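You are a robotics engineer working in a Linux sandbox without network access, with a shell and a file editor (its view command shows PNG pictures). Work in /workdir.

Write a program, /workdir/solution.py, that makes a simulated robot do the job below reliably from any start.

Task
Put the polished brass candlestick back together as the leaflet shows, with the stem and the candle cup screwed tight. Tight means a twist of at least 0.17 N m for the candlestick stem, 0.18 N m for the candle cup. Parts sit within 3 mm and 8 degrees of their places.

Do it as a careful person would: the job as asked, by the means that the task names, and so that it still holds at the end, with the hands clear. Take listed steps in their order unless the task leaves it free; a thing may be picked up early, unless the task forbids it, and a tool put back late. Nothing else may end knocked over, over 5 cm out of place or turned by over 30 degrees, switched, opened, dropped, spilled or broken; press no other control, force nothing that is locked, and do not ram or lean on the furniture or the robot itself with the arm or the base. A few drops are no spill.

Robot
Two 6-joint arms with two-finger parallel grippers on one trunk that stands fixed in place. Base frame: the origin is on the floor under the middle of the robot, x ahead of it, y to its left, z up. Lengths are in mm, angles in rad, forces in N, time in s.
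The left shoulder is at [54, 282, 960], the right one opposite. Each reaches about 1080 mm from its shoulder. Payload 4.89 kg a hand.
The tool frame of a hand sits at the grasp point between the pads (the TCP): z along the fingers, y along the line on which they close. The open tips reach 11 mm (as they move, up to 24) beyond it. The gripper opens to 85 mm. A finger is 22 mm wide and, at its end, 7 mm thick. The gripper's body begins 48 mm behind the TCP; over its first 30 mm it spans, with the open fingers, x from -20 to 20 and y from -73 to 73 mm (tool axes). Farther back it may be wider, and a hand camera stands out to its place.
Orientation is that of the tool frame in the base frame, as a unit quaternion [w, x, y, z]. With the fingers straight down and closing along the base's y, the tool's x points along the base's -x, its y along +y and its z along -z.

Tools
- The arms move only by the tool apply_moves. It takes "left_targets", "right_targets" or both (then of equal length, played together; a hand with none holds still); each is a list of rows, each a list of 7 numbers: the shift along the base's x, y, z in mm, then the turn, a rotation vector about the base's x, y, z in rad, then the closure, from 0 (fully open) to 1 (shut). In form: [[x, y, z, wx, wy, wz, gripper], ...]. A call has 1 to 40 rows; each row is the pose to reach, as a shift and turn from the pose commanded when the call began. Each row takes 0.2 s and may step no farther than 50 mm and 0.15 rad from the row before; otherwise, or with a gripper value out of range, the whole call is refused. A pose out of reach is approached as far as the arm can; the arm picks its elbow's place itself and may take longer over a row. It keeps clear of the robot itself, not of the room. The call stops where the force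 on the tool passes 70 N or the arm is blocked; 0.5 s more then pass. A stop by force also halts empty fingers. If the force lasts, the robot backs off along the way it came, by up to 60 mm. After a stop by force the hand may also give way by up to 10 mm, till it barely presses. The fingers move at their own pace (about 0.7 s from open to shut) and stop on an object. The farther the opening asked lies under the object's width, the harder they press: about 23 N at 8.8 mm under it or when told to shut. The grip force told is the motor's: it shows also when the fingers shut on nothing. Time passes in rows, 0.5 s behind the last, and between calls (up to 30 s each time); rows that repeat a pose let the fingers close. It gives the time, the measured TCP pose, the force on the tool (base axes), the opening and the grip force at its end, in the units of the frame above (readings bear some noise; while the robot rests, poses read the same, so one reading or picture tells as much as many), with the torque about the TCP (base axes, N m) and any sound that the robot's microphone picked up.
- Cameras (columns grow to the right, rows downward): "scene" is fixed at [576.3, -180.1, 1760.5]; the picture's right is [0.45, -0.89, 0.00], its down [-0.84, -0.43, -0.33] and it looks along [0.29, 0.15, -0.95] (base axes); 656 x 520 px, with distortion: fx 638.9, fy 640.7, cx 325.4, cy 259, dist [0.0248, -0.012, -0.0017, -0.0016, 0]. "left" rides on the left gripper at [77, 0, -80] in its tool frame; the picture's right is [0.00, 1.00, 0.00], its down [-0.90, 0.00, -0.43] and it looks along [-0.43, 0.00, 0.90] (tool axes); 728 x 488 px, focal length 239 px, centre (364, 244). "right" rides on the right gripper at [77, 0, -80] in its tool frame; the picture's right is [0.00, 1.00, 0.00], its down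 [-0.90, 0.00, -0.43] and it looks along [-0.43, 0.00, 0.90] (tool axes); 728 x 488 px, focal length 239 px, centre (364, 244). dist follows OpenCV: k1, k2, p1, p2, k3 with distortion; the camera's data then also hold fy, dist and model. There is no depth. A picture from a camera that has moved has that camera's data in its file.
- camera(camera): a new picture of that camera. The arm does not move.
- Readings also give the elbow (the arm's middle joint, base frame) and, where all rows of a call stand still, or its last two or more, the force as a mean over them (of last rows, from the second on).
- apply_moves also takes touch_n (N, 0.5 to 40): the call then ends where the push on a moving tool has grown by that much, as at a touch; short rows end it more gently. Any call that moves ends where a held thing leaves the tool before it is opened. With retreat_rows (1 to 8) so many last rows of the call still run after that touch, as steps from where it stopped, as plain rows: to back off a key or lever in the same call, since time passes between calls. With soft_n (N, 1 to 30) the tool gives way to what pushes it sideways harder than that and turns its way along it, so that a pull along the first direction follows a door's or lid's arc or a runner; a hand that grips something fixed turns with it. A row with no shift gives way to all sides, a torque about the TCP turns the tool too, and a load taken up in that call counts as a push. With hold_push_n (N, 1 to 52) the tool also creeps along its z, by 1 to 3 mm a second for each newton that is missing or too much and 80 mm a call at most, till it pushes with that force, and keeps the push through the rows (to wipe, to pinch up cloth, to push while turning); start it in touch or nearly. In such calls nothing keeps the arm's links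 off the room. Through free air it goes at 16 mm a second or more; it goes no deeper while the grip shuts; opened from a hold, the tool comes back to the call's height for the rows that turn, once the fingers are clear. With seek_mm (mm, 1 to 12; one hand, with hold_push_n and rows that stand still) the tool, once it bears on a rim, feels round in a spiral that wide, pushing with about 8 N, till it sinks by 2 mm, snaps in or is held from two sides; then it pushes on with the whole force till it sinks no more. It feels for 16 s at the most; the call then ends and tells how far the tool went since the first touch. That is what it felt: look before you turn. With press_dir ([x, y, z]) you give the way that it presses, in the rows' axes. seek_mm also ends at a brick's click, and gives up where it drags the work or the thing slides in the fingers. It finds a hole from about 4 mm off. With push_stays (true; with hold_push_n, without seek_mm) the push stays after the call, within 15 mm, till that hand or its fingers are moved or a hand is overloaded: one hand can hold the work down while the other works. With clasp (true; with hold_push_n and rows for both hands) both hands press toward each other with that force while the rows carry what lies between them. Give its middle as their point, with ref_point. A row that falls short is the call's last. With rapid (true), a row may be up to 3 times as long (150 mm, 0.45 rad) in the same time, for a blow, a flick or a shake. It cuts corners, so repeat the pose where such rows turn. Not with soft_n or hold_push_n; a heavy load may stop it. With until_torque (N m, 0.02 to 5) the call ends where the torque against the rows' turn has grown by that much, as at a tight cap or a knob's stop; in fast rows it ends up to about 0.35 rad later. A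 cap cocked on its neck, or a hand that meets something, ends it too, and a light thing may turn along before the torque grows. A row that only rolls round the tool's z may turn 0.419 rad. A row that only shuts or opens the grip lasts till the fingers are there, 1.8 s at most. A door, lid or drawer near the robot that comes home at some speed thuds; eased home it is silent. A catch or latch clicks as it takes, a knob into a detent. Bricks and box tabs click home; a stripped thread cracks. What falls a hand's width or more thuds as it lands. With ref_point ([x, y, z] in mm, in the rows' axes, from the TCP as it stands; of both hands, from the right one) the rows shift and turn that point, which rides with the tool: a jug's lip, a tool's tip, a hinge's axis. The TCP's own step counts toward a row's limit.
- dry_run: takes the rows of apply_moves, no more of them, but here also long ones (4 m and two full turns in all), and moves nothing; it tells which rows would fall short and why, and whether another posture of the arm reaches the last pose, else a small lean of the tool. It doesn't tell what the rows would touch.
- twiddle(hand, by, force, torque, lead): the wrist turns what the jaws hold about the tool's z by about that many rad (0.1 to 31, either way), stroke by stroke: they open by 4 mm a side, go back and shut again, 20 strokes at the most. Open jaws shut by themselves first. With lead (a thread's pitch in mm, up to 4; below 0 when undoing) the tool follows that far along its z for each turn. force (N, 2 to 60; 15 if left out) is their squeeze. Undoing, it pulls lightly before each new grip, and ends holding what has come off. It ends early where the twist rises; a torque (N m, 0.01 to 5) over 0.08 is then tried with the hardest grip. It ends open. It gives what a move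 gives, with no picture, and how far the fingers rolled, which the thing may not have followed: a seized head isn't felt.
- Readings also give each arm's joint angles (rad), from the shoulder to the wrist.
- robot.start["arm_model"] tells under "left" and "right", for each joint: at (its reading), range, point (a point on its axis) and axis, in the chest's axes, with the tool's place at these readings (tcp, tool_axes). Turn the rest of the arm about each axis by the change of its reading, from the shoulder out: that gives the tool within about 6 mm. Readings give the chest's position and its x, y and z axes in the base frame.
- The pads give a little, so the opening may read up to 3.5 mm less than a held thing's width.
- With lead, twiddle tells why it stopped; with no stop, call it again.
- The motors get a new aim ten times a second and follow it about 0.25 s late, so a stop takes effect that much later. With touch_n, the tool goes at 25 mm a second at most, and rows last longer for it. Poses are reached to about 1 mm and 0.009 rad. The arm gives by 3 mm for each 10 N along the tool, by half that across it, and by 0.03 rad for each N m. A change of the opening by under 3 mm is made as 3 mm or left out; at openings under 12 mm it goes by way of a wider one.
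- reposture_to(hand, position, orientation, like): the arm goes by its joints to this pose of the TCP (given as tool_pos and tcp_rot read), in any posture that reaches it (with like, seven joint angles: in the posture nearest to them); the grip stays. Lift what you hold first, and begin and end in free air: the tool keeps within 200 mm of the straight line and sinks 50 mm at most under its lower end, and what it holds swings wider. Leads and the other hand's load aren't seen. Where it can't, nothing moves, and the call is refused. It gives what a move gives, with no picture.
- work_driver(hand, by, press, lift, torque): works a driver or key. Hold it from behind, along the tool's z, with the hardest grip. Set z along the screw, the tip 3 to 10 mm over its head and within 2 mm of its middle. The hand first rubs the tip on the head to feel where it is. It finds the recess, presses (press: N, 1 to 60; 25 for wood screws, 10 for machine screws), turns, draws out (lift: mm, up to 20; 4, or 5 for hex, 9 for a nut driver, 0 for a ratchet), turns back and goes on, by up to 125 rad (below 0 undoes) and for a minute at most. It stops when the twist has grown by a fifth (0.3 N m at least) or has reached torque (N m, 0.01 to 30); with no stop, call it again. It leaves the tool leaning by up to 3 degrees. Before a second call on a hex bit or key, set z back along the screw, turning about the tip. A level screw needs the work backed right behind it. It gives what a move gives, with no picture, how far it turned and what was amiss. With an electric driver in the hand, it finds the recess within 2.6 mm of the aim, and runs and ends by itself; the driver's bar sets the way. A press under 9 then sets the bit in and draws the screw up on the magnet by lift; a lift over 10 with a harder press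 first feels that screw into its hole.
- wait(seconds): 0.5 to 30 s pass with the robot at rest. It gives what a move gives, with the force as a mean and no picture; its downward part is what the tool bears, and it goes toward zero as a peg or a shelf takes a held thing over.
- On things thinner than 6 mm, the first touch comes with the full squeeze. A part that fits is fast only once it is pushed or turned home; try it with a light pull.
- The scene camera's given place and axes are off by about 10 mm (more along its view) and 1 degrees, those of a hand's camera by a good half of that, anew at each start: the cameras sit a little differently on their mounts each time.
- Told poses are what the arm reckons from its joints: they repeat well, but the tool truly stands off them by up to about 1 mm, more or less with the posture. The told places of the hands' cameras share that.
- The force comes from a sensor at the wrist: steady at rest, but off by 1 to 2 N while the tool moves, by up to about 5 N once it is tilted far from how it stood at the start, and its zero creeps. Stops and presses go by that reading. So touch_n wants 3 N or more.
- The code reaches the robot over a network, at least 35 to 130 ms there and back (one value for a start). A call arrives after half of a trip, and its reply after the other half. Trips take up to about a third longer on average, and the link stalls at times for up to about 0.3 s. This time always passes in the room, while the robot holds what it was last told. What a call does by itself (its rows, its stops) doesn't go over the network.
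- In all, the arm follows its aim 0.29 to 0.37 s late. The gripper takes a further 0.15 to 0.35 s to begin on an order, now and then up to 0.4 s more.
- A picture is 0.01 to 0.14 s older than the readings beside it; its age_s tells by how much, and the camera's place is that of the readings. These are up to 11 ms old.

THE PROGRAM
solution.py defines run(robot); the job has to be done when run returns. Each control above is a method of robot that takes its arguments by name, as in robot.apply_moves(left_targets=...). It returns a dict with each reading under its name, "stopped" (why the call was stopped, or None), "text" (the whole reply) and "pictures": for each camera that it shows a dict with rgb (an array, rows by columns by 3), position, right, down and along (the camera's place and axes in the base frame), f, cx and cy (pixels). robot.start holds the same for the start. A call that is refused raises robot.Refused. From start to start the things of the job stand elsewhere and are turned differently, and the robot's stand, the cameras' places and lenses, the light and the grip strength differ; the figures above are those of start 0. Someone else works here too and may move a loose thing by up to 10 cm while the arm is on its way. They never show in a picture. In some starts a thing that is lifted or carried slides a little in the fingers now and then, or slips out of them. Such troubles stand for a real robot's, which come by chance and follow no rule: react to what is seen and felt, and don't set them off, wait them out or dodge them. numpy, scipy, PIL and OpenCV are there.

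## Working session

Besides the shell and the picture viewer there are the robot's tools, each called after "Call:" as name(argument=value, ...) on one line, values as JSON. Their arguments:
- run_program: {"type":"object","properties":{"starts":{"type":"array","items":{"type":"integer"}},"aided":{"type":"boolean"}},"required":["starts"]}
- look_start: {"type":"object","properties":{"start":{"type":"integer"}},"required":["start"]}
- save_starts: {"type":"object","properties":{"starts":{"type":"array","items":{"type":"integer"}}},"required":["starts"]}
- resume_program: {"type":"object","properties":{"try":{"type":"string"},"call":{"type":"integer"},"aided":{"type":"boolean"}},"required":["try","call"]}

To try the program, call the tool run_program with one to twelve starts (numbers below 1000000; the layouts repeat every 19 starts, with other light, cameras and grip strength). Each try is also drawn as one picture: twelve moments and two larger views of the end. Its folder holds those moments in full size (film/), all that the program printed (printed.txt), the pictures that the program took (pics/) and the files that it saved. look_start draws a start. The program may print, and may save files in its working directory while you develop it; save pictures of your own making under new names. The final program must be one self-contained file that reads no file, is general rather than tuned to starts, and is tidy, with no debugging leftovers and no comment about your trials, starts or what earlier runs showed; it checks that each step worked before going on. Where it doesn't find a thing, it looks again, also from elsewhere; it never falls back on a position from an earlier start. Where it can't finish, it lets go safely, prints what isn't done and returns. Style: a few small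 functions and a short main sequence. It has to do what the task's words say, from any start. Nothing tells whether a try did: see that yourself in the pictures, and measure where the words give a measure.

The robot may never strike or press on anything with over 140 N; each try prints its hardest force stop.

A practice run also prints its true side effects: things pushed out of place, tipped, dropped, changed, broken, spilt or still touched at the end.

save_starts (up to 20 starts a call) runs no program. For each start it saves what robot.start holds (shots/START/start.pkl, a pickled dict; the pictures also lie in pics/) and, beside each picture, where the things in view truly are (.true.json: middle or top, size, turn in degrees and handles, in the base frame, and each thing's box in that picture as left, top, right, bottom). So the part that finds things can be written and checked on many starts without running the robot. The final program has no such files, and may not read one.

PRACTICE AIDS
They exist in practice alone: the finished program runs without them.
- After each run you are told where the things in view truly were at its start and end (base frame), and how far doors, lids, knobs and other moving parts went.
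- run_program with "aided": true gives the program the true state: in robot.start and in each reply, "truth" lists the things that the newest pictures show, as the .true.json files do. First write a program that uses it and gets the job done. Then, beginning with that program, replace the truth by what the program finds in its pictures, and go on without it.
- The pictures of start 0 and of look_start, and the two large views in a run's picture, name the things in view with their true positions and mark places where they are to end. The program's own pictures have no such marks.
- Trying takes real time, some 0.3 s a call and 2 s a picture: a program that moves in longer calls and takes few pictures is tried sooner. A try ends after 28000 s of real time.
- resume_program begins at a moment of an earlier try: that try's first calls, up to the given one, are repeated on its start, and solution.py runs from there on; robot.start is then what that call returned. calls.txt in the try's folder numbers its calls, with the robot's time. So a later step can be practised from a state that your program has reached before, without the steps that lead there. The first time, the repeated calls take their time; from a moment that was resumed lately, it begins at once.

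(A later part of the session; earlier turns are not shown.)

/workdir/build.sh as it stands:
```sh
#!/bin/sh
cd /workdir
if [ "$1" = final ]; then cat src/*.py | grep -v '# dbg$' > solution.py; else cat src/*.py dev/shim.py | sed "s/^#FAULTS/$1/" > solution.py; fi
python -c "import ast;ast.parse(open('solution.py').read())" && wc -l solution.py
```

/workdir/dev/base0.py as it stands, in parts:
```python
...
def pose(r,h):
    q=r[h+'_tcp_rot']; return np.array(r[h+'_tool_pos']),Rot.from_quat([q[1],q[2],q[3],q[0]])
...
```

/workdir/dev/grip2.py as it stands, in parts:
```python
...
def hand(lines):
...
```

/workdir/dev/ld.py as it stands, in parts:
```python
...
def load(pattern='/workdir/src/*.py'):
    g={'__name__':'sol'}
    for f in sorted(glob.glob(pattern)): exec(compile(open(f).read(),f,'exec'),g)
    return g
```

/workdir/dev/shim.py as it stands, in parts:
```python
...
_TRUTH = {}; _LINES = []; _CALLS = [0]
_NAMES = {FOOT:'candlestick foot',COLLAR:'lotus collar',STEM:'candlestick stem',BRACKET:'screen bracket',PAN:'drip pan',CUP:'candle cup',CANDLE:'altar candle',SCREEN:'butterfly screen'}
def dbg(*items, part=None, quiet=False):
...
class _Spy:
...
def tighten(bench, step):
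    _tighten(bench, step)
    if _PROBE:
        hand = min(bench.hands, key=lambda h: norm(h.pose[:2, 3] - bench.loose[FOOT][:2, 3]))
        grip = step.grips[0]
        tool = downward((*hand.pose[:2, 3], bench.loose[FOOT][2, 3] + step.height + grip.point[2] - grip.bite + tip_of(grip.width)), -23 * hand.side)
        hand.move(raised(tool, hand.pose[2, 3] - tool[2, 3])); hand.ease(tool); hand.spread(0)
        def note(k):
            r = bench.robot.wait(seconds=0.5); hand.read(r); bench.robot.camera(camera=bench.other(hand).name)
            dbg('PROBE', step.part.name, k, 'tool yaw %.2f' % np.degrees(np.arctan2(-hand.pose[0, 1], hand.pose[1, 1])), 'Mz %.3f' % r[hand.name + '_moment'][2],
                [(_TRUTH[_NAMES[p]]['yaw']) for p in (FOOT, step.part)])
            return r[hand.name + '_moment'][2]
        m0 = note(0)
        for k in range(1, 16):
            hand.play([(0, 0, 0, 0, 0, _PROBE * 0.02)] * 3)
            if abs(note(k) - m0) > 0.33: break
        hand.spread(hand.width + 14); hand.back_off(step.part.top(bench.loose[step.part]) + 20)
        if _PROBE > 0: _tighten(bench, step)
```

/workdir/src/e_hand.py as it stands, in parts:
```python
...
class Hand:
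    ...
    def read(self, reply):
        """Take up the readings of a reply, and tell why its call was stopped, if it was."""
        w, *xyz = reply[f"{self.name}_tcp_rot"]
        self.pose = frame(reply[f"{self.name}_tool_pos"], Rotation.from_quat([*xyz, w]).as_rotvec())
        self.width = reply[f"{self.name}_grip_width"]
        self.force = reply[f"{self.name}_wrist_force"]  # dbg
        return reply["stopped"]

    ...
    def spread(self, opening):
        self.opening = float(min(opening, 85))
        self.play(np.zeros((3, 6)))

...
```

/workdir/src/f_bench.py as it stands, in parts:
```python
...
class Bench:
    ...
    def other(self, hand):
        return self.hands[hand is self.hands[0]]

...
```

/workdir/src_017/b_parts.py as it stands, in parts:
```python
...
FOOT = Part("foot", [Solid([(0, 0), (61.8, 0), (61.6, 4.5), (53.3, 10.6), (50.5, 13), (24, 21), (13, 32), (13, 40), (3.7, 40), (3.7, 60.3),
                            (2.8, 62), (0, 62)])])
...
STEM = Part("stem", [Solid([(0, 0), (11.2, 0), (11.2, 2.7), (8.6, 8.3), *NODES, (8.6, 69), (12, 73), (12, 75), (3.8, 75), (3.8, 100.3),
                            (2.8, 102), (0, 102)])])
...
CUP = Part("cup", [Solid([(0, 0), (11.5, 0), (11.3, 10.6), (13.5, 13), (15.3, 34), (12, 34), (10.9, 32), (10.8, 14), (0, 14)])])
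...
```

```bash
cd /workdir; python - <<'E'
import pickle
L=pickle.load(open('runs/021_start2/log.pkl','rb'))
names=['candlestick foot','lotus collar','candlestick stem','screen bracket','drip pan','candle cup']
for i,(n,kw,r) in enumerate(L):
    if (265<i<345 or 100<i<180) and r.get('truth') and n=='camera':
        T={t['name']:t for t in r['truth']}
        print(i,n,[(T[k]['yaw'],T[k]['centre'][2]) if k in T else None for k in names])
    if (280<i<335 or 118<i<170) and n=='apply_moves': print('      ',i,n,r['time_s'],r['right_moment'],r['right_grip_width'],r['right_finger_force'],r['right_joint angles'][-1], r['right_wrist_force'])
for t in L[286][2]['truth']: print(t)
print(L[280][2]['text'][-300:])
E
```

```text
101 camera [(132.0, 771.0), (-22.0, 786.0), (-82.0, 868.0), (-58.0, 760.0), (56.0, 753.0), (125.0, 765.0)]
102 camera [(132.0, 771.0), (-22.0, 786.0), (-82.0, 868.0), (-58.0, 760.0), (56.0, 753.0), (125.0, 765.0)]
110 camera [(132.0, 771.0), (-22.0, 786.0), (-82.0, 848.0), (-58.0, 760.0), (56.0, 753.0), (125.0, 765.0)]
111 camera [(132.0, 771.0), (-22.0, 786.0), (-82.0, 848.0), (-58.0, 760.0), (56.0, 753.0), (125.0, 765.0)]
       119 apply_moves 360.8 [-0.01, 0.07, 0.02] 42.8 0.1 -0.044 [0.5, -0.1, -0.2]
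       120 apply_moves 365.5 [0.02, 0.08, 0.04] 42.8 0.1 -0.052 [0.6, -0.3, -0.1]
       121 apply_moves 367.4 [0.07, 0.15, -0.01] 23.2 28.9 -0.052 [0.4, -2.8, 0.2]
123 camera [(123.0, 771.0), (-31.0, 786.0), (-94.0, 843.0), (-58.0, 760.0), (56.0, 753.0), (125.0, 765.0)]
       124 apply_moves 369.9 [-0.09, 0.0, 0.23] 23.2 28.9 -0.042 [0.9, -0.7, 0.0]
126 camera [(123.0, 771.0), (-31.0, 786.0), (-94.0, 843.0), (-58.0, 760.0), (56.0, 753.0), (125.0, 765.0)]
       127 apply_moves 372.4 [-0.11, -0.02, 0.22] 23.2 29.1 -0.019 [0.1, -0.3, 0.8]
129 camera [(123.0, 771.0), (-31.0, 786.0), (-95.0, 843.0), (-58.0, 760.0), (56.0, 753.0), (125.0, 765.0)]
       130 apply_moves 374.9 [-0.05, 0.09, 0.21] 23.2 28.7 0.002 [0.9, -0.2, 0.4]
132 camera [(123.0, 771.0), (-31.0, 786.0), (-95.0, 843.0), (-58.0, 760.0), (56.0, 753.0), (125.0, 765.0)]
       133 apply_moves 377.4 [-0.08, 0.04, 0.19] 23.2 28.9 0.016 [0.6, -0.4, 0.1]
135 camera [(123.0, 771.0), (-31.0, 786.0), (-95.0, 843.0), (-58.0, 760.0), (56.0, 753.0), (125.0, 765.0)]
       136 apply_moves 380.0 [0.13, 0.13, 0.14] 23.2 28.0 0.04 [1.1, -1.2, -0.1]
138 camera [(123.0, 771.0), (-31.0, 786.0), (-95.0, 843.0), (-58.0, 760.0), (56.0, 753.0), (125.0, 765.0)]
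       139 apply_moves 382.5 [0.09, 0.16, 0.21] 22.8 29.0 0.059 [1.1, -0.8, 0.1]
141 camera [(123.0, 771.0), (-31.0, 786.0), (-95.0, 843.0), (-58.0, 760.0), (56.0, 753.0), (125.0, 765.0)]
       142 apply_moves 385.1 [0.0, 0.01, 0.15] 22.8 28.8 0.086 [0.3, -0.3, 0.1]
144 camera [(123.0, 771.0), (-31.0, 786.0), (-95.0, 843.0), (-58.0, 760.0), (56.0, 753.0), (125.0, 765.0)]
       145 apply_moves 387.6 [-0.14, 0.03, 0.14] 22.8 29.0 0.103 [0.4, 0.9, 0.7]
147 camera [(123.0, 771.0), (-31.0, 786.0), (-95.0, 843.0), (-58.0, 760.0), (56.0, 753.0), (125.0, 765.0)]
       148 apply_moves 390.1 [-0.15, 0.06, 0.19] 22.8 29.0 0.117 [0.8, -0.5, 1.4]
150 camera [(123.0, 771.0), (-31.0, 786.0), (-95.0, 843.0), (-58.0, 760.0), (56.0, 753.0), (125.0, 765.0)]
       151 apply_moves 392.7 [-0.1, 0.02, 0.21] 22.8 29.3 0.138 [0.6, -0.2, 0.3]
153 camera [(123.0, 771.0), (-31.0, 786.0), (-95.0, 843.0), (-58.0, 760.0), (56.0, 753.0), (125.0, 765.0)]
       154 apply_moves 395.2 [-0.13, 0.14, 0.29] 22.4 29.3 0.161 [2.6, -1.7, 0.0]
156 camera [(123.0, 771.0), (-31.0, 786.0), (-95.0, 843.0), (-58.0, 760.0), (56.0, 753.0), (125.0, 765.0)]
       157 apply_moves 397.7 [0.0, 0.03, 0.34] 22.4 28.8 0.178 [2.5, -3.0, -0.3]
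159 camera [(123.0, 771.0), (-32.0, 786.0), (-95.0, 843.0), (-58.0, 760.0), (56.0, 753.0), (125.0, 765.0)]
       160 apply_moves 400.3 [0.03, 0.07, 0.37] 22.4 29.2 0.199 [0.9, -0.9, 0.4]
162 camera [(122.0, 771.0), (-32.0, 786.0), (-95.0, 843.0), (-58.0, 760.0), (56.0, 753.0), (125.0, 765.0)]
       163 apply_moves 402.8 [-0.04, 0.05, 0.4] 22.8 28.5 0.213 [0.9, -0.2, 0.3]
165 camera [(122.0, 771.0), (-32.0, 786.0), (-96.0, 843.0), (-58.0, 760.0), (56.0, 753.0), (125.0, 765.0)]
       166 apply_moves 405.4 [0.14, 0.22, 0.31] 22.8 28.6 0.234 [2.5, -3.6, 0.4]
168 camera [(122.0, 771.0), (-32.0, 786.0), (-96.0, 843.0), (-58.0, 760.0), (56.0, 753.0), (125.0, 765.0)]
       169 apply_moves 408.3 [0.06, 0.13, 0.03] 36.8 0.1 0.246 [0.8, -0.5, 0.5]
174 camera [(122.0, 771.0), (-32.0, 786.0), (-96.0, 843.0), (-58.0, 760.0), (56.0, 753.0), (125.0, 765.0)]
175 camera [(122.0, 771.0), (-32.0, 786.0), (-96.0, 843.0), (-58.0, 760.0), (56.0, 753.0), (125.0, 765.0)]
178 camera [(122.0, 771.0), (-32.0, 786.0), (-96.0, 843.0), (-58.0, 760.0), (56.0, 753.0), (125.0, 765.0)]
266 camera [(122.0, 771.0), (-32.0, 786.0), (-96.0, 843.0), (-83.0, 879.0), (56.0, 886.0), (156.0, 926.0)]
267 camera [(122.0, 771.0), (-32.0, 786.0), (-96.0, 843.0), (-83.0, 879.0), (56.0, 886.0), (156.0, 926.0)]
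274 camera [(122.0, 771.0), (-32.0, 786.0), (-96.0, 843.0), (-83.0, 879.0), (56.0, 886.0), (156.0, 907.0)]
275 camera [(122.0, 771.0), (-32.0, 786.0), (-96.0, 843.0), (-83.0, 879.0), (56.0, 886.0), (156.0, 907.0)]
       281 apply_moves 726.7 [0.01, 0.07, 0.01] 49.6 0.1 -0.716 [0.5, -0.2, 0.2]
       282 apply_moves 729.2 [0.0, 0.13, 0.02] 49.6 0.1 -0.056 [1.1, 0.0, 0.0]
       283 apply_moves 732.1 [0.13, 0.11, 0.04] 49.6 0.0 -0.044 [0.8, -0.9, 0.6]
       284 apply_moves 734.0 [0.1, 0.08, 0.05] 30.4 28.6 -0.044 [0.7, -0.7, 0.8]
286 camera [(126.0, 771.0), (-28.0, 786.0), (-98.0, 843.0), (-85.0, 879.0), (54.0, 886.0), (135.0, 902.0)]
       287 apply_moves 736.5 [0.15, 0.08, 0.3] 30.4 28.6 -0.035 [0.5, -0.7, 0.8]
289 camera [(126.0, 771.0), (-28.0, 786.0), (-99.0, 843.0), (-86.0, 879.0), (53.0, 886.0), (134.0, 902.0)]
       290 apply_moves 739.1 [0.05, 0.13, 0.33] 30.4 28.4 -0.012 [0.8, -0.5, 0.4]
292 camera [(126.0, 771.0), (-29.0, 786.0), (-99.0, 843.0), (-87.0, 879.0), (53.0, 886.0), (134.0, 902.0)]
       293 apply_moves 741.6 [0.07, 0.07, 0.32] 30.4 28.3 0.002 [0.5, -0.8, 0.5]
295 camera [(126.0, 771.0), (-29.0, 786.0), (-99.0, 843.0), (-87.0, 879.0), (52.0, 886.0), (133.0, 902.0)]
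       296 apply_moves 744.2 [0.11, 0.08, 0.31] 30.4 28.8 0.023 [0.5, -0.8, 0.0]
298 camera [(126.0, 771.0), (-29.0, 786.0), (-100.0, 843.0), (-88.0, 879.0), (52.0, 886.0), (132.0, 902.0)]
       299 apply_moves 746.9 [0.07, 0.13, 0.31] 30.4 28.7 0.045 [1.1, -0.6, -0.2]
301 camera [(126.0, 771.0), (-29.0, 786.0), (-100.0, 843.0), (-88.0, 879.0), (51.0, 886.0), (132.0, 902.0)]
       302 apply_moves 749.5 [0.11, 0.17, 0.28] 30.4 28.5 0.068 [1.2, -0.8, -0.1]
304 camera [(126.0, 771.0), (-29.0, 786.0), (-101.0, 843.0), (-88.0, 879.0), (51.0, 886.0), (131.0, 902.0)]
       305 apply_moves 752.0 [0.06, 0.2, 0.28] 30.4 29.1 0.082 [1.3, -0.4, -0.1]
307 camera [(126.0, 771.0), (-29.0, 786.0), (-101.0, 843.0), (-89.0, 879.0), (50.0, 886.0), (131.0, 902.0)]
       308 apply_moves 754.5 [0.17, 0.13, 0.29] 30.4 28.8 0.105 [1.1, -1.3, -0.3]
310 camera [(126.0, 771.0), (-29.0, 786.0), (-101.0, 843.0), (-89.0, 879.0), (50.0, 886.0), (130.0, 902.0)]
       311 apply_moves 757.1 [0.11, 0.14, 0.29] 30.4 28.5 0.126 [1.0, -0.9, 0.5]
313 camera [(126.0, 771.0), (-29.0, 786.0), (-101.0, 843.0), (-90.0, 879.0), (50.0, 886.0), (130.0, 902.0)]
       314 apply_moves 759.6 [0.01, 0.03, 0.28] 30.4 28.5 0.148 [0.4, -0.2, 0.4]
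316 camera [(126.0, 771.0), (-29.0, 786.0), (-102.0, 843.0), (-90.0, 879.0), (49.0, 886.0), (129.0, 902.0)]
       317 apply_moves 762.1 [-0.05, 0.06, 0.28] 30.4 28.8 0.168 [0.5, 0.1, 0.3]
319 camera [(126.0, 771.0), (-29.0, 786.0), (-102.0, 843.0), (-90.0, 879.0), (49.0, 886.0), (129.0, 902.0)]
       320 apply_moves 764.7 [-0.08, 0.09, 0.28] 30.4 29.0 0.187 [0.8, 0.5, 0.3]
322 camera [(126.0, 771.0), (-29.0, 786.0), (-102.0, 843.0), (-91.0, 879.0), (49.0, 886.0), (128.0, 902.0)]
       323 apply_moves 767.2 [0.04, 0.07, 0.27] 30.4 28.6 0.209 [0.6, -0.4, 0.0]
325 camera [(126.0, 771.0), (-29.0, 786.0), (-102.0, 843.0), (-91.0, 879.0), (48.0, 886.0), (128.0, 902.0)]
       326 apply_moves 769.7 [-0.05, 0.06, 0.24] 30.4 28.6 0.223 [0.5, 0.0, 0.1]
328 camera [(126.0, 771.0), (-29.0, 786.0), (-103.0, 843.0), (-91.0, 879.0), (48.0, 886.0), (127.0, 902.0)]
       329 apply_moves 772.3 [-0.07, 0.08, 0.23] 30.4 28.7 0.246 [0.8, 0.1, -0.3]
331 camera [(126.0, 771.0), (-29.0, 786.0), (-103.0, 843.0), (-92.0, 879.0), (48.0, 886.0), (127.0, 902.0)]
       332 apply_moves 775.2 [0.01, 0.05, 0.04] 44.4 0.1 0.257 [0.5, -0.2, -0.1]
       333 apply_moves 776.7 [-0.05, 0.11, 0.01] 44.4 0.1 0.257 [0.8, 0.3, 0.1]
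       334 apply_moves 780.2 [-0.07, 0.2, 0.18] 85.2 0.1 -1.141 [2.4, 0.8, -1.3]
336 camera [(126.0, 771.0), (-29.0, 786.0), (-103.0, 843.0), (-92.0, 879.0), (48.0, 886.0), (127.0, 902.0)]
337 camera [(126.0, 771.0), (-29.0, 786.0), (-103.0, 843.0), (-92.0, 879.0), (48.0, 886.0), (127.0, 902.0)]
340 camera [(126.0, 771.0), (-29.0, 786.0), (-103.0, 843.0), (-92.0, 879.0), (48.0, 886.0), (127.0, 902.0)]
342 camera [(126.0, 771.0), (-29.0, 786.0), (-103.0, 843.0), (-92.0, 879.0), (48.0, 886.0), (127.0, 902.0)]
{'name': 'candlestick foot', 'centre': [768.0, -18.0, 771.0], 'size': [124.0, 124.0, 62.0], 'yaw': 126.0, 'tilt': 0, 'foot_top_z': [740.0, 802.0]}
{'name': 'lotus collar', 'centre': [769.0, -18.0, 786.0], 'size': [46.0, 44.0, 12.0], 'yaw': -28.0, 'tilt': 0, 'foot_top_z': [780.0, 792.0]}
{'name': 'screen bracket', 'centre': [788.0, -17.0, 879.0], 'size': [23.0, 63.0, 24.0], 'yaw': -85.0, 'tilt': 0, 'foot_top_z': [867.0, 891.0]}
{'name': 'drip pan', 'centre': [768.0, -18.0, 886.0], 'size': [58.0, 57.0, 11.0], 'yaw': 54.0, 'tilt': 0, 'foot_top_z': [881.0, 892.0]}
{'name': 'altar candle', 'centre': [876.0, 280.0, 790.0], 'size': [20.0, 20.0, 85.0], 'yaw': -81.0, 'tilt': 0, 'foot_top_z': [748.0, 833.0]}
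{'name': 'butterfly screen', 'centre': [826.0, -295.0, 804.0], 'size': [106.0, 4.0, 113.0], 'yaw': -87.0, 'tilt': 4, 'foot_top_z': [748.0, 861.0]}
{'name': 'candlestick stem', 'centre': [768.0, -18.0, 843.0], 'size': [24.0, 24.0, 102.0], 'yaw': -98.0, 'tilt': 0, 'foot_top_z': [792.0, 894.0]}
{'name': 'candle cup', 'centre': [768.0, -18.0, 902.0], 'size': [31.0, 31.0, 34.0], 'yaw': 135.0, 'tilt': 0, 'foot_top_z': [885.0, 919.0]}
{'name': 'second candlestick board', 'centre': [769.0, -298.0, 753.0], 'size': [270.0, 285.0, 26.0], 'yaw': -87.0, 'tilt': 0, 'foot_top_z': [740.0, 766.0]}
{'name': 'first candlestick board', 'centre': [806.0, 340.0, 750.0], 'size': [270.0, 285.0, 20.0], 'yaw': -81.0, 'tilt': 0, 'foot_top_z': [740.0, 760.0]}
{'name': 'candlestick leaflet', 'centre': [1136.0, 0.0, 873.0], 'size': [420.0, 193.0, 265.0], 'yaw': -97.0, 'tilt': 0, 'foot_top_z': [740.0, 1005.0]}
0.716]
right_elbow: [355.1, -304.2, 1242.9]
chest position: [0.1, 0.1, 959.9]
chest axes: [[1.0, 0.0, 0.0], [0.0, 1.0, 0.0], [0.0, 0.0, 1.0]]
hardest press of base, trunk or arm so far: 40 N
stops so far: 2
fingers rolled: 7.487
strokes: 5
stopped: the twist at the wrist rose to the torque asked for
```

```bash
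cd /workdir; python - <<'E'
s=open('dev/shim.py').read()
a=s.index("        def note(k):"); b=s.index("        hand.spread(hand.width + 14); hand.back_off")
s=s[:a]+'''        def note(k, r):
            w = bench.robot.wait(seconds=0.5); hand.read(w); bench.robot.camera(camera=bench.other(hand).name)
            dbg('PROBE', step.part.name, k, 'tool yaw %.1f' % np.degrees(np.arctan2(-hand.pose[0, 1], hand.pose[1, 1])), 'Mz %.2f %.2f' % (r[hand.name + '_moment'][2], w[hand.name + '_moment'][2]),
                [(_TRUTH[_NAMES[p]]['yaw']) for p in (FOOT, STEM, CUP)], 'grip', w[hand.name + '_finger_force'])
        note(0, bench.robot.wait(seconds=0.5))
        for k in range(1, 22):
            turn = _PROBE * (0.03 if k < 12 else 0.08)
            note(k, bench.robot.apply_moves(**{hand.name + '_targets': [[0, 0, 0, 0, 0, turn * f, 1] for f in (0.25, 0.5, 0.75, 1)]}))
'''+s[b:]
open('dev/shim.py','w').write(s)
E
./build.sh "_PROBE=1"
```

```text
1208 solution.py
```

Call:
run_program(starts=[1,12], aided=true)

```text
start 1: the program ran to its end; ended at 854 s after 383 calls; force stops 0; side effects: none; picture: runs/022_start1/film.png
truly, at the start (base frame, mm): candlestick foot middle [747.0, -4.0, 771.0], turned 63.0 degrees; lotus collar middle [719.0, 224.0, 754.0], turned -44.0 degrees; screen bracket middle [710.0, -306.0, 760.0], turned -23.0 degrees; drip pan middle [597.0, 382.0, 753.0], turned 171.0 degrees; altar candle middle [784.0, 240.0, 790.0], turned -94.0 degrees; butterfly screen middle [758.0, -291.0, 804.0], turned -89.0 degrees; candlestick stem middle [791.0, 350.0, 799.0], turned -94.0 degrees; candle cup middle [620.0, -406.0, 765.0], turned 119.0 degrees; second candlestick board middle [701.0, -292.0, 753.0], turned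 -89.0 degrees; first candlestick board middle [728.0, 314.0, 750.0], turned -94.0 degrees
truly, at the end (base frame, mm): candlestick foot middle [746.0, -2.0, 771.0], turned 39.0 degrees; lotus collar middle [746.0, -2.0, 786.0], turned -83.0 degrees; screen bracket middle [765.0, -2.0, 879.0], turned -93.0 degrees; drip pan middle [746.0, -2.0, 886.0], turned 168.0 degrees; altar candle middle [746.0, -1.0, 942.0], turned -89.0 degrees; butterfly screen middle [791.0, -4.0, 927.0], turned -92.0 degrees; candlestick stem middle [746.0, -2.0, 843.0], turned -143.0 degrees; candle cup middle [746.0, -2.0, 902.0], turned 97.0 degrees; second candlestick board middle [701.0, -292.0, 753.0], turned -89.0 degrees; first candlestick board middle [728.0, 314.0, 750.0], turned -94.0 degrees

start 12: the program ran to its end; ended at 923 s after 395 calls; force stops 0; side effects: none; picture: runs/022_start12/film.png
truly, at the start (base frame, mm): candlestick foot middle [811.0, -67.0, 771.0], turned 146.0 degrees; lotus collar middle [692.0, 250.0, 754.0], turned 151.0 degrees; screen bracket middle [675.0, -386.0, 760.0], turned -100.0 degrees; drip pan middle [808.0, 353.0, 753.0], turned 47.0 degrees; altar candle middle [808.0, 155.0, 790.0], turned -95.0 degrees; butterfly screen middle [804.0, -357.0, 804.0], turned -99.0 degrees; candlestick stem middle [818.0, 264.0, 799.0], turned -95.0 degrees; candle cup middle [721.0, -326.0, 765.0], turned -150.0 degrees; first candlestick board middle [755.0, 230.0, 750.0], turned -95.0 degrees; second candlestick board middle [748.0, -348.0, 753.0], turned -99.0 degrees
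truly, at the end (base frame, mm): candlestick foot middle [773.0, -41.0, 771.0], turned 93.0 degrees; lotus collar middle [773.0, -42.0, 786.0], turned 108.0 degrees; screen bracket middle [792.0, -40.0, 879.0], turned -87.0 degrees; drip pan middle [773.0, -41.0, 886.0], turned 45.0 degrees; altar candle middle [773.0, -41.0, 942.0], turned -94.0 degrees; butterfly screen middle [818.0, -39.0, 927.0], turned -87.0 degrees; candlestick stem middle [773.0, -41.0, 843.0], turned -151.0 degrees; candle cup middle [773.0, -41.0, 902.0], turned -171.0 degrees; second candlestick board middle [746.0, -348.0, 753.0], turned -99.0 degrees; first candlestick board middle [755.0, 230.0, 750.0], turned -95.0 degrees
```

```bash
cd /workdir; for s in 1 12; do grep -E "PROBE|twiddle" runs/022_start$s/dbg.txt | cut -c1-130 | sed 's/the twist at the wrist rose to the//'; done
```

```text
 80   twiddle  <746.1 -2.9 859.8 y-108 t0.6> [0.4, -0.1, 0.4] 35.10
 81   twiddle  torque asked for <745.6 -2.8 859.0 y-3 t0.6> [0.5, -0.2, 0.5] 35.90
 89 PROBE stem 0 tool yaw 23.1 Mz 0.00 0.02 [63.0, -108.0, 119.0] grip 34.50
 92 PROBE stem 1 tool yaw 24.4 Mz -0.22 -0.13 [63.0, -108.0, 119.0] grip 35.30
 95 PROBE stem 2 tool yaw 26.2 Mz -0.20 -0.11 [63.0, -107.0, 119.0] grip 34.50
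 98 PROBE stem 3 tool yaw 28.0 Mz -0.16 -0.09 [63.0, -105.0, 119.0] grip 34.70
101 PROBE stem 4 tool yaw 29.8 Mz -0.13 -0.06 [63.0, -103.0, 119.0] grip 34.30
104 PROBE stem 5 tool yaw 31.6 Mz -0.13 -0.08 [63.0, -101.0, 119.0] grip 35.20
107 PROBE stem 6 tool yaw 33.4 Mz -0.09 -0.05 [64.0, -100.0, 119.0] grip 34.70
110 PROBE stem 7 tool yaw 35.2 Mz -0.06 -0.04 [64.0, -98.0, 119.0] grip 34.50
113 PROBE stem 8 tool yaw 36.7 Mz -0.02 0.00 [64.0, -96.0, 119.0] grip 34.90
116 PROBE stem 9 tool yaw 38.6 Mz -0.02 -0.01 [64.0, -94.0, 119.0] grip 34.60
119 PROBE stem 10 tool yaw 40.2 Mz -0.02 -0.01 [64.0, -93.0, 119.0] grip 34.90
122 PROBE stem 11 tool yaw 41.9 Mz 0.00 0.01 [64.0, -91.0, 119.0] grip 34.90
125 PROBE stem 12 tool yaw 46.5 Mz -0.02 -0.02 [64.0, -87.0, 119.0] grip 34.70
128 PROBE stem 13 tool yaw 51.1 Mz -0.01 0.03 [64.0, -82.0, 119.0] grip 34.90
131 PROBE stem 14 tool yaw 55.5 Mz 0.00 0.00 [64.0, -77.0, 119.0] grip 34.70
134 PROBE stem 15 tool yaw 60.7 Mz -0.04 -0.04 [64.0, -72.0, 119.0] grip 34.70
137 PROBE stem 16 tool yaw 64.8 Mz -0.02 -0.02 [64.0, -68.0, 119.0] grip 35.20
140 PROBE stem 17 tool yaw 69.6 Mz -0.01 -0.01 [64.0, -63.0, 119.0] grip 35.20
143 PROBE stem 18 tool yaw 73.9 Mz 0.00 -0.01 [64.0, -59.0, 119.0] grip 35.10
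146 PROBE stem 19 tool yaw 78.6 Mz -0.02 -0.01 [64.0, -55.0, 119.0] grip 34.50
149 PROBE stem 20 tool yaw 83.4 Mz -0.03 -0.02 [64.0, -50.0, 119.0] grip 34.80
152 PROBE stem 21 tool yaw 87.7 Mz -0.01 -0.01 [64.0, -45.0, 119.0] grip 35.30
158   twiddle  torque asked for <745.6 -2.2 861.4 y-66 t0.1> [0.2, -0.3, 0.9] 35.10
245   twiddle  <745.6 -2.0 926.4 y-108 t0.9> [0.7, -0.3, 0.6] 45.20
246   twiddle  torque asked for <745.5 -1.7 925.6 y48 t1.1> [0.5, -0.4, 0.6] 45.60
253 PROBE cup 0 tool yaw 23.2 Mz -0.02 -0.02 [39.0, -146.0, 93.0] grip 35.30
256 PROBE cup 1 tool yaw 24.6 Mz -0.20 -0.07 [39.0, -146.0, 94.0] grip 35.00
259 PROBE cup 2 tool yaw 26.1 Mz -0.19 -0.08 [39.0, -145.0, 96.0] grip 34.80
262 PROBE cup 3 tool yaw 28.1 Mz -0.17 -0.06 [39.0, -145.0, 97.0] grip 34.40
265 PROBE cup 4 tool yaw 29.7 Mz -0.16 -0.04 [39.0, -145.0, 99.0] grip 34.80
268 PROBE cup 5 tool yaw 31.6 Mz -0.14 -0.04 [39.0, -145.0, 101.0] grip 34.60
271 PROBE cup 6 tool yaw 33.2 Mz -0.15 -0.05 [39.0, -144.0, 103.0] grip 35.00
274 PROBE cup 7 tool yaw 34.8 Mz -0.09 -0.03 [39.0, -144.0, 104.0] grip 34.90
277 PROBE cup 8 tool yaw 36.7 Mz -0.11 -0.03 [39.0, -144.0, 106.0] grip 34.90
280 PROBE cup 9 tool yaw 38.5 Mz -0.08 -0.02 [39.0, -144.0, 108.0] grip 34.80
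283 PROBE cup 10 tool yaw 40.2 Mz -0.06 -0.04 [39.0, -144.0, 110.0] grip 34.80
286 PROBE cup 11 tool yaw 42.1 Mz -0.06 -0.04 [39.0, -143.0, 112.0] grip 34.90
289 PROBE cup 12 tool yaw 46.6 Mz -0.04 -0.02 [39.0, -143.0, 116.0] grip 34.80
292 PROBE cup 13 tool yaw 51.3 Mz -0.04 -0.04 [39.0, -143.0, 121.0] grip 34.60
295 PROBE cup 14 tool yaw 55.9 Mz -0.02 -0.01 [39.0, -143.0, 126.0] grip 35.20
298 PROBE cup 15 tool yaw 60.4 Mz -0.05 -0.06 [39.0, -143.0, 130.0] grip 34.70
301 PROBE cup 16 tool yaw 64.8 Mz -0.04 -0.04 [39.0, -143.0, 135.0] grip 35.40
304 PROBE cup 17 tool yaw 69.2 Mz -0.03 -0.04 [39.0, -143.0, 139.0] grip 34.70
307 PROBE cup 18 tool yaw 74.0 Mz -0.05 -0.05 [39.0, -143.0, 144.0] grip 34.90
310 PROBE cup 19 tool yaw 78.6 Mz -0.02 -0.03 [39.0, -143.0, 148.0] grip 34.50
313 PROBE cup 20 tool yaw 83.0 Mz -0.04 -0.04 [39.0, -143.0, 153.0] grip 34.90
316 PROBE cup 21 tool yaw 87.7 Mz -0.02 -0.01 [39.0, -143.0, 158.0] grip 35.00
321   twiddle  torque asked for <745.6 -0.7 928.2 y22 t0.5> [1.5, -0.3, 0.5] 44.90
 92   twiddle  <773.6 -42.8 858.8 y-108 t0.4> [-0.7, 0.0, -0.4] 35.10
 93   twiddle  torque asked for <773.3 -42.5 856.8 y59 t0.6> [-0.2, 0.3, 0.0] 34.80
101 PROBE stem 0 tool yaw 23.2 Mz 0.07 0.06 [126.0, -105.0, -150.0] grip 43.20
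104 PROBE stem 1 tool yaw 24.8 Mz -0.09 0.01 [126.0, -105.0, -150.0] grip 42.50
107 PROBE stem 2 tool yaw 26.2 Mz -0.12 -0.02 [126.0, -105.0, -150.0] grip 42.80
110 PROBE stem 3 tool yaw 28.2 Mz -0.04 0.00 [126.0, -103.0, -150.0] grip 42.70
113 PROBE stem 4 tool yaw 29.9 Mz 0.01 0.02 [126.0, -101.0, -150.0] grip 42.40
116 PROBE stem 5 tool yaw 31.5 Mz -0.01 -0.02 [126.0, -100.0, -150.0] grip 42.30
119 PROBE stem 6 tool yaw 33.5 Mz -0.01 0.02 [126.0, -98.0, -150.0] grip 42.80
122 PROBE stem 7 tool yaw 35.0 Mz -0.01 0.02 [126.0, -97.0, -150.0] grip 42.60
125 PROBE stem 8 tool yaw 36.8 Mz -0.02 0.01 [126.0, -95.0, -150.0] grip 42.90
128 PROBE stem 9 tool yaw 38.5 Mz -0.01 0.03 [126.0, -93.0, -150.0] grip 42.60
131 PROBE stem 10 tool yaw 40.2 Mz -0.01 0.01 [126.0, -92.0, -150.0] grip 42.80
134 PROBE stem 11 tool yaw 41.8 Mz -0.01 0.00 [126.0, -90.0, -150.0] grip 42.40
137 PROBE stem 12 tool yaw 46.7 Mz -0.02 0.01 [126.0, -85.0, -150.0] grip 42.00
140 PROBE stem 13 tool yaw 51.3 Mz 0.00 0.00 [126.0, -81.0, -150.0] grip 42.60
143 PROBE stem 14 tool yaw 55.5 Mz -0.02 -0.01 [126.0, -76.0, -150.0] grip 42.80
146 PROBE stem 15 tool yaw 60.3 Mz -0.01 0.00 [126.0, -72.0, -150.0] grip 42.30
149 PROBE stem 16 tool yaw 64.9 Mz -0.02 -0.02 [126.0, -67.0, -150.0] grip 42.80
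152 PROBE stem 17 tool yaw 69.2 Mz -0.01 0.04 [126.0, -63.0, -150.0] grip 42.50
155 PROBE stem 18 tool yaw 74.0 Mz -0.02 0.01 [126.0, -58.0, -150.0] grip 42.70
158 PROBE stem 19 tool yaw 78.7 Mz 0.03 0.03 [126.0, -54.0, -150.0] grip 42.50
161 PROBE stem 20 tool yaw 83.2 Mz -0.02 0.00 [126.0, -49.0, -150.0] grip 43.00
164 PROBE stem 21 tool yaw 87.6 Mz -0.01 0.03 [126.0, -45.0, -150.0] grip 42.80
170   twiddle  torque asked for <773.3 -42.4 859.8 y-73 t0.1> [0.6, -0.2, -0.2] 34.80
257   twiddle  <773.2 -41.5 925.0 y-108 t0.6> [0.4, 0.5, -0.2] 44.80
258   twiddle  torque asked for <772.9 -41.8 923.6 y57 t0.5> [0.0, 0.3, -0.5] 45.50
265 PROBE cup 0 tool yaw 23.1 Mz 0.00 0.01 [93.0, -148.0, -169.0] grip 42.80
268 PROBE cup 1 tool yaw 24.2 Mz -0.12 -0.04 [93.0, -148.0, -168.0] grip 43.20
271 PROBE cup 2 tool yaw 26.0 Mz -0.17 -0.07 [93.0, -148.0, -168.0] grip 42.40
274 PROBE cup 3 tool yaw 27.9 Mz -0.22 -0.06 [93.0, -146.0, -166.0] grip 42.50
277 PROBE cup 4 tool yaw 29.8 Mz -0.17 -0.05 [93.0, -145.0, -165.0] grip 43.30
280 PROBE cup 5 tool yaw 31.2 Mz -0.15 -0.06 [93.0, -144.0, -163.0] grip 43.00
283 PROBE cup 6 tool yaw 32.9 Mz -0.13 -0.06 [93.0, -142.0, -161.0] grip 43.10
286 PROBE cup 7 tool yaw 34.8 Mz -0.11 -0.05 [93.0, -140.0, -160.0] grip 42.80
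289 PROBE cup 8 tool yaw 36.4 Mz -0.08 -0.05 [93.0, -139.0, -158.0] grip 43.20
292 PROBE cup 9 tool yaw 38.2 Mz -0.06 -0.04 [93.0, -137.0, -156.0] grip 43.00
295 PROBE cup 10 tool yaw 39.8 Mz -0.04 -0.03 [93.0, -136.0, -155.0] grip 42.40
298 PROBE cup 11 tool yaw 41.8 Mz -0.02 -0.01 [93.0, -134.0, -153.0] grip 42.40
301 PROBE cup 12 tool yaw 46.4 Mz -0.03 -0.02 [93.0, -129.0, -148.0] grip 43.10
304 PROBE cup 13 tool yaw 50.8 Mz -0.02 0.00 [93.0, -125.0, -144.0] grip 42.80
307 PROBE cup 14 tool yaw 55.5 Mz -0.02 -0.03 [93.0, -120.0, -139.0] grip 42.60
310 PROBE cup 15 tool yaw 59.9 Mz -0.02 0.00 [93.0, -116.0, -135.0] grip 43.10
313 PROBE cup 16 tool yaw 64.7 Mz -0.02 -0.01 [93.0, -111.0, -130.0] grip 42.90
316 PROBE cup 17 tool yaw 69.2 Mz -0.01 0.01 [93.0, -106.0, -125.0] grip 42.70
319 PROBE cup 18 tool yaw 73.7 Mz -0.01 -0.01 [93.0, -102.0, -121.0] grip 42.60
322 PROBE cup 19 tool yaw 78.3 Mz -0.03 -0.01 [93.0, -97.0, -116.0] grip 42.30
325 PROBE cup 20 tool yaw 82.8 Mz -0.02 -0.02 [93.0, -93.0, -112.0] grip 43.20
328 PROBE cup 21 tool yaw 87.6 Mz -0.02 -0.01 [93.0, -88.0, -107.0] grip 42.50
333   twiddle  torque asked for <773.6 -41.3 927.2 y24 t0.1> [0.1, 0.6, -0.3] 44.80
```

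```bash
cd /workdir; python - <<'E'
import pickle,glob
for f in sorted(glob.glob('runs/0[12]*/log.pkl')):
    try: L=pickle.load(open(f,'rb'))
    except Exception as e: continue
    tw=[i for i,e in enumerate(L) if e[0]=='twiddle']
    if not tw: continue
    ff=max(max(r.get('left_finger_force',0),r.get('right_finger_force',0)) for n,k,r in L)
    def tr(i,step):
        while 0<=i<len(L):
            r=L[i][2]
            if L[i][0]=='camera' and r.get('truth'):
                T={t['name']:t['yaw'] for t in r['truth']}
                if all(k in T for k in('candlestick foot','candlestick stem')): return T['candlestick foot'],T['candlestick stem'],T.get('candle cup',0)
            i+=step
    out=[]
    for i in tw:
        if L[i][2]['stopped']:
            a,b=tr(i,-1),tr(i,1)
            w=lambda x:int((x+180)%360-180)
            if a and b: out.append('foot%+4d stemrel%+4d cuprel%+4d roll %.1f/%d'%(w(b[0]-a[0]),w(b[1]-b[0]-a[1]+a[0]),w(b[2]-b[1]-a[2]+a[1]),L[i][2].get('fingers rolled',0),L[i][2].get('strokes',0)))
    print(f[5:-8].ljust(12),'grip %.0f'%ff,' | '.join(out))
E
sed -n 88,96p runs/022_start12/calls.txt | cut -c1-200
```

```text
014_start0   grip 23 foot  +1 stemrel  -3 cuprel  +2 roll 7.2/6 | foot  +0 stemrel  -6 cuprel -14 roll 7.2/5
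014_start10  grip 34 foot  -9 stemrel -14 cuprel +23 roll 7.0/5 | foot  +0 stemrel  +0 cuprel -30 roll 7.6/5
014_start15  grip 41 foot  -2 stemrel  -5 cuprel  +7 roll 7.2/5 | foot  +7 stemrel -10 cuprel -22 roll 7.2/5
014_start17  grip 30 foot  -6 stemrel  -5 cuprel +11 roll 7.0/5 | foot  +0 stemrel  -7 cuprel -15 roll 7.4/5
014_start3   grip 39 foot  -4 stemrel  -5 cuprel  +9 roll 7.0/5 | foot  +6 stemrel  -9 cuprel -19 roll 7.4/5
014_start4   grip 22 foot  -2 stemrel  -3 cuprel  +5 roll 7.1/5 | foot  +0 stemrel  -7 cuprel -14 roll 7.6/5
014_start9   grip 41 foot -11 stemrel  -3 cuprel +14 roll 7.0/5 | foot  +0 stemrel  -4 cuprel -16 roll 7.5/5
017_start1   grip 35 foot -14 stemrel  -9 cuprel +23 roll 7.5/5 | foot  +0 stemrel  -4 cuprel -19 roll 7.4/5
017_start11  grip 41 foot -11 stemrel  -4 cuprel +15 roll 7.6/5 | foot  +1 stemrel  -5 cuprel -16 roll 7.5/5
017_start12  grip 43 foot  -5 stemrel  -5 cuprel +10 roll 7.4/5 | foot  +6 stemrel  -7 cuprel -18 roll 7.4/5
017_start14  grip 24 foot  +0 stemrel -12 cuprel +12 roll 7.2/5 | foot  +0 stemrel -12 cuprel -68 roll 9.1/5
017_start16  grip 30 foot  +0 stemrel -15 cuprel +15 roll 7.1/5 | foot  -3 stemrel -15 cuprel -14 roll 7.9/5
017_start18  grip 32 foot  +0 stemrel  -1 cuprel  +1 roll 7.3/5 | foot  +0 stemrel -11 cuprel -11 roll 7.2/5
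017_start2   grip 30 foot  -5 stemrel  -6 cuprel +11 roll 7.1/5 | foot  +3 stemrel  -5 cuprel -19 roll 7.1/5
017_start4   grip 22 foot  +0 stemrel -13 cuprel +13 roll 7.1/5 | foot  +0 stemrel  -6 cuprel -14 roll 7.6/5
017_start5   grip 26 foot  +0 stemrel -12 cuprel +12 roll 7.6/5 | foot  +0 stemrel  -6 cuprel -15 roll 7.2/5
017_start6   grip 32 foot  -1 stemrel -14 cuprel +15 roll 7.5/5 | foot  -1 stemrel  -9 cuprel -28 roll 7.5/5
017_start7   grip 30 foot  +0 stemrel -13 cuprel +13 roll 7.2/5 | foot  +0 stemrel  -7 cuprel -18 roll 7.2/5
017_start8   grip 37 foot  -4 stemrel -12 cuprel +16 roll 7.5/5 | foot  +8 stemrel -11 cuprel -20 roll 7.0/5
018_start16  grip 31 foot  -9 stemrel  -5 cuprel +14 roll 7.0/5 | foot  +0 stemrel  -7 cuprel -17 roll 7.3/5
018_start6   grip 31 foot  -3 stemrel -14 cuprel +17 roll 7.5/5 | foot  -1 stemrel  -5 cuprel -17 roll 7.0/5
018_start7   grip 30 foot  -8 stemrel  -3 cuprel +11 roll 7.2/5 | foot  +0 stemrel  -9 cuprel -16 roll 7.2/5
019_start1   grip 35 foot  +0 stemrel  -9 cuprel  +9 roll 7.1/5 | foot  +0 stemrel -13 cuprel -18 roll 7.4/5
019_start2   grip 29 foot  -7 stemrel  -4 cuprel +11 roll 7.1/5
020_start2   grip 30 foot -10 stemrel  -2 cuprel +12 roll 7.1/5 | foot  +0 stemrel  -4 cuprel -13 roll 7.3/5
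020_start3   grip 39 foot -19 stemrel -10 cuprel +29 roll 7.1/5 | foot  -3 stemrel  -5 cuprel -20 roll 7.4/5
021_start2   grip 30 foot  -9 stemrel  -3 cuprel +12 roll 7.1/5 | foot  +4 stemrel  -6 cuprel -19 roll 7.5/5
021_start4   grip 23 foot  -1 stemrel -11 cuprel +12 roll 7.1/5
022_start1   grip 35 foot  +0 stemrel  -9 cuprel  +9 roll 7.1/5 | foot -22 stemrel -67 cuprel +89 roll 1.4/3 | foot  -3 stemrel  -9 cuprel -13 roll 7.5/5 | foot  +0 stemrel  +0 cuprel -61 roll 0.7/2
022_start12  grip 44 foot -10 stemrel  +0 cuprel +10 roll 7.4/5 | foot -38 stemrel -65 cuprel+103 roll 1.5/3 | foot  +5 stemrel  -5 cuprel -19 roll 7.4/5 | foot  +0 stemrel -63 cuprel  -1 roll 0.7/2
88 179.7 s camera
89 184.1 s apply_moves
90 187.3 s apply_moves
91 191.9 s apply_moves
92 258.3 s twiddle
93 305.4 s twiddle
94 307.2 s apply_moves
95 308.6 s apply_moves
96 311.1 s apply_moves
```

```bash
cd /workdir; python - <<'E'
s=open('dev/shim.py').read()
a=s.index("        note(0, bench.robot.wait"); b=s.index("        hand.spread(hand.width + 14); hand.back_off")
s=s[:a]+'''        def turn(k, by): note(k, bench.robot.apply_moves(**{hand.name + '_targets': [[0, 0, 0, 0, 0, by * f, 1] for f in (0.25, 0.5, 0.75, 1)]}))
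        note(0, bench.robot.wait(seconds=0.5))
        if _PROBE == 2:
            for k in range(1, 15): turn(k, -0.05)
            hand.spread(hand.width + 14); note('open', bench.robot.wait(seconds=0.5)); hand.spread(0)
        for k in range(1, 13): turn(-k, 0.04 if k < 8 else 0.08)
'''+s[b:]
open('dev/shim.py','w').write(s)
E
./build.sh "_PROBE=2"
```

```text
1210 solution.py
```

Call:
run_program(starts=[0,4,12,3], aided=true)

```text
start 0: the program ran to its end; ended at 991 s after 461 calls; force stops 0; side effects: none; picture: runs/023_start0/film.png
truly, at the start (base frame, mm): candlestick foot middle [803.0, -89.0, 771.0], turned 121.0 degrees; lotus collar middle [847.0, 82.0, 754.0], turned -129.0 degrees; screen bracket middle [835.0, -313.0, 760.0], turned 86.0 degrees; drip pan middle [731.0, 163.0, 751.0], turned 161.0 degrees; altar candle middle [945.0, 135.0, 790.0], turned -87.0 degrees; butterfly screen middle [898.0, -349.0, 804.0], turned -88.0 degrees; candlestick stem middle [940.0, 245.0, 799.0], turned -87.0 degrees; candle cup middle [815.0, -477.0, 765.0], turned 30.0 degrees; second candlestick board middle [842.0, -351.0, 753.0], turned -88.0 degrees; first candlestick board middle [882.0, 202.0, 750.0], turned -87.0 degrees
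truly, at the end (base frame, mm): candlestick foot middle [782.0, -33.0, 771.0], turned 122.0 degrees; lotus collar middle [782.0, -33.0, 786.0], turned -130.0 degrees; screen bracket middle [833.0, -313.0, 760.0], turned 91.0 degrees; drip pan middle [731.0, 163.0, 751.0], turned 161.0 degrees; altar candle middle [945.0, 135.0, 790.0], turned -87.0 degrees; butterfly screen middle [898.0, -349.0, 804.0], turned -88.0 degrees; candlestick stem middle [782.0, -33.0, 843.0], turned -89.0 degrees; candle cup middle [815.0, -477.0, 765.0], turned 30.0 degrees; second candlestick board middle [842.0, -351.0, 753.0], turned -88.0 degrees; first candlestick board middle [882.0, 202.0, 750.0], turned -87.0 degrees
foot: the fingers did not close on the foot
foot: the right hand stopped in row 9 (right hand): the held thing left the tool; the commanded pose is now the measured one
bracket: the right hand has no free way
bracket: the right hand has no free way
bracket: the right hand has no free way
bracket: the right hand stopped in row 6 (right hand): the held thing left the tool; the commanded pose is now the measured one
bracket: the right hand has no free way
bracket: the right hand has no free way
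bracket: the right hand has no free way
Stopped: the bracket could not be put in its place. Not done: bracket, pan, cup, candle, screen

start 4: the program ran to its end; ended at 1008 s after 460 calls; force stops 0; side effects: none; picture: runs/023_start4/film.png
truly, at the start (base frame, mm): candlestick foot middle [809.0, -100.0, 771.0], turned -55.0 degrees; lotus collar middle [948.0, 46.0, 754.0], turned 11.0 degrees; screen bracket middle [763.0, -400.0, 760.0], turned 177.0 degrees; drip pan middle [723.0, 147.0, 753.0], turned 163.0 degrees; altar candle middle [901.0, 105.0, 790.0], turned -85.0 degrees; butterfly screen middle [853.0, -445.0, 804.0], turned -94.0 degrees; candlestick stem middle [891.0, 214.0, 799.0], turned -85.0 degrees; candle cup middle [863.0, -538.0, 765.0], turned 25.0 degrees; first candlestick board middle [835.0, 169.0, 750.0], turned -85.0 degrees; second candlestick board middle [796.0, -441.0, 753.0], turned -94.0 degrees
truly, at the end (base frame, mm): candlestick foot middle [761.0, -65.0, 771.0], turned -57.0 degrees; lotus collar middle [761.0, -65.0, 786.0], turned -19.0 degrees; screen bracket middle [780.0, -65.0, 879.0], turned -91.0 degrees; drip pan middle [761.0, -65.0, 886.0], turned 157.0 degrees; altar candle middle [760.0, -64.0, 942.0], turned -84.0 degrees; butterfly screen middle [807.0, -65.0, 927.0], turned -91.0 degrees; candlestick stem middle [761.0, -65.0, 843.0], turned -98.0 degrees; candle cup middle [761.0, -65.0, 902.0], turned -56.0 degrees; second candlestick board middle [795.0, -440.0, 753.0], turned -94.0 degrees; first candlestick board middle [835.0, 169.0, 750.0], turned -85.0 degrees
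bracket: the bracket is no longer where it was

start 12: the program ran to its end; ended at 952 s after 434 calls; force stops 0; side effects: none; picture: runs/023_start12/film.png
truly, at the start (base frame, mm): candlestick foot middle [811.0, -67.0, 771.0], turned 146.0 degrees; lotus collar middle [692.0, 250.0, 754.0], turned 151.0 degrees; screen bracket middle [675.0, -386.0, 760.0], turned -100.0 degrees; drip pan middle [808.0, 353.0, 753.0], turned 47.0 degrees; altar candle middle [808.0, 155.0, 790.0], turned -95.0 degrees; butterfly screen middle [804.0, -357.0, 804.0], turned -99.0 degrees; candlestick stem middle [818.0, 264.0, 799.0], turned -95.0 degrees; candle cup middle [721.0, -326.0, 765.0], turned -150.0 degrees; first candlestick board middle [755.0, 230.0, 750.0], turned -95.0 degrees; second candlestick board middle [748.0, -348.0, 753.0], turned -99.0 degrees
truly, at the end (base frame, mm): candlestick foot middle [771.0, -41.0, 771.0], turned 130.0 degrees; lotus collar middle [771.0, -41.0, 786.0], turned 145.0 degrees; screen bracket middle [790.0, -43.0, 879.0], turned -96.0 degrees; drip pan middle [770.0, -42.0, 886.0], turned 37.0 degrees; altar candle middle [771.0, -42.0, 942.0], turned -81.0 degrees; butterfly screen middle [815.0, -46.0, 927.0], turned -96.0 degrees; candlestick stem middle [771.0, -41.0, 843.0], turned -116.0 degrees; candle cup middle [771.0, -41.0, 902.0], turned -179.0 degrees; second candlestick board middle [746.0, -348.0, 753.0], turned -99.0 degrees; first candlestick board middle [755.0, 230.0, 750.0], turned -95.0 degrees

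start 3: the program ran to its end; ended at 966 s after 461 calls; force stops 0; side effects: none; picture: runs/023_start3/film.png
truly, at the start (base frame, mm): candlestick foot middle [839.0, 88.0, 771.0], turned 141.0 degrees; lotus collar middle [784.0, 504.0, 754.0], turned -140.0 degrees; screen bracket middle [820.0, -341.0, 760.0], turned 110.0 degrees; drip pan middle [655.0, 262.0, 751.0], turned -30.0 degrees; altar candle middle [874.0, 298.0, 790.0], turned -98.0 degrees; butterfly screen middle [850.0, -249.0, 804.0], turned -79.0 degrees; candlestick stem middle [890.0, 406.0, 799.0], turned -98.0 degrees; candle cup middle [731.0, -374.0, 765.0], turned 166.0 degrees; first candlestick board middle [825.0, 376.0, 750.0], turned -98.0 degrees; second candlestick board middle [795.0, -260.0, 753.0], turned -79.0 degrees
truly, at the end (base frame, mm): candlestick foot middle [777.0, -20.0, 771.0], turned 101.0 degrees; lotus collar middle [777.0, -21.0, 786.0], turned -173.0 degrees; screen bracket middle [795.0, -24.0, 879.0], turned -102.0 degrees; drip pan middle [777.0, -20.0, 886.0], turned -60.0 degrees; altar candle middle [777.0, -20.0, 942.0], turned -97.0 degrees; butterfly screen middle [821.0, -30.0, 927.0], turned -102.0 degrees; candlestick stem middle [777.0, -20.0, 843.0], turned -151.0 degrees; candle cup middle [777.0, -20.0, 902.0], turned 139.0 degrees; second candlestick board middle [795.0, -260.0, 753.0], turned -79.0 degrees; first candlestick board middle [825.0, 376.0, 750.0], turned -98.0 degrees
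foot: the foot is no longer where it was
```

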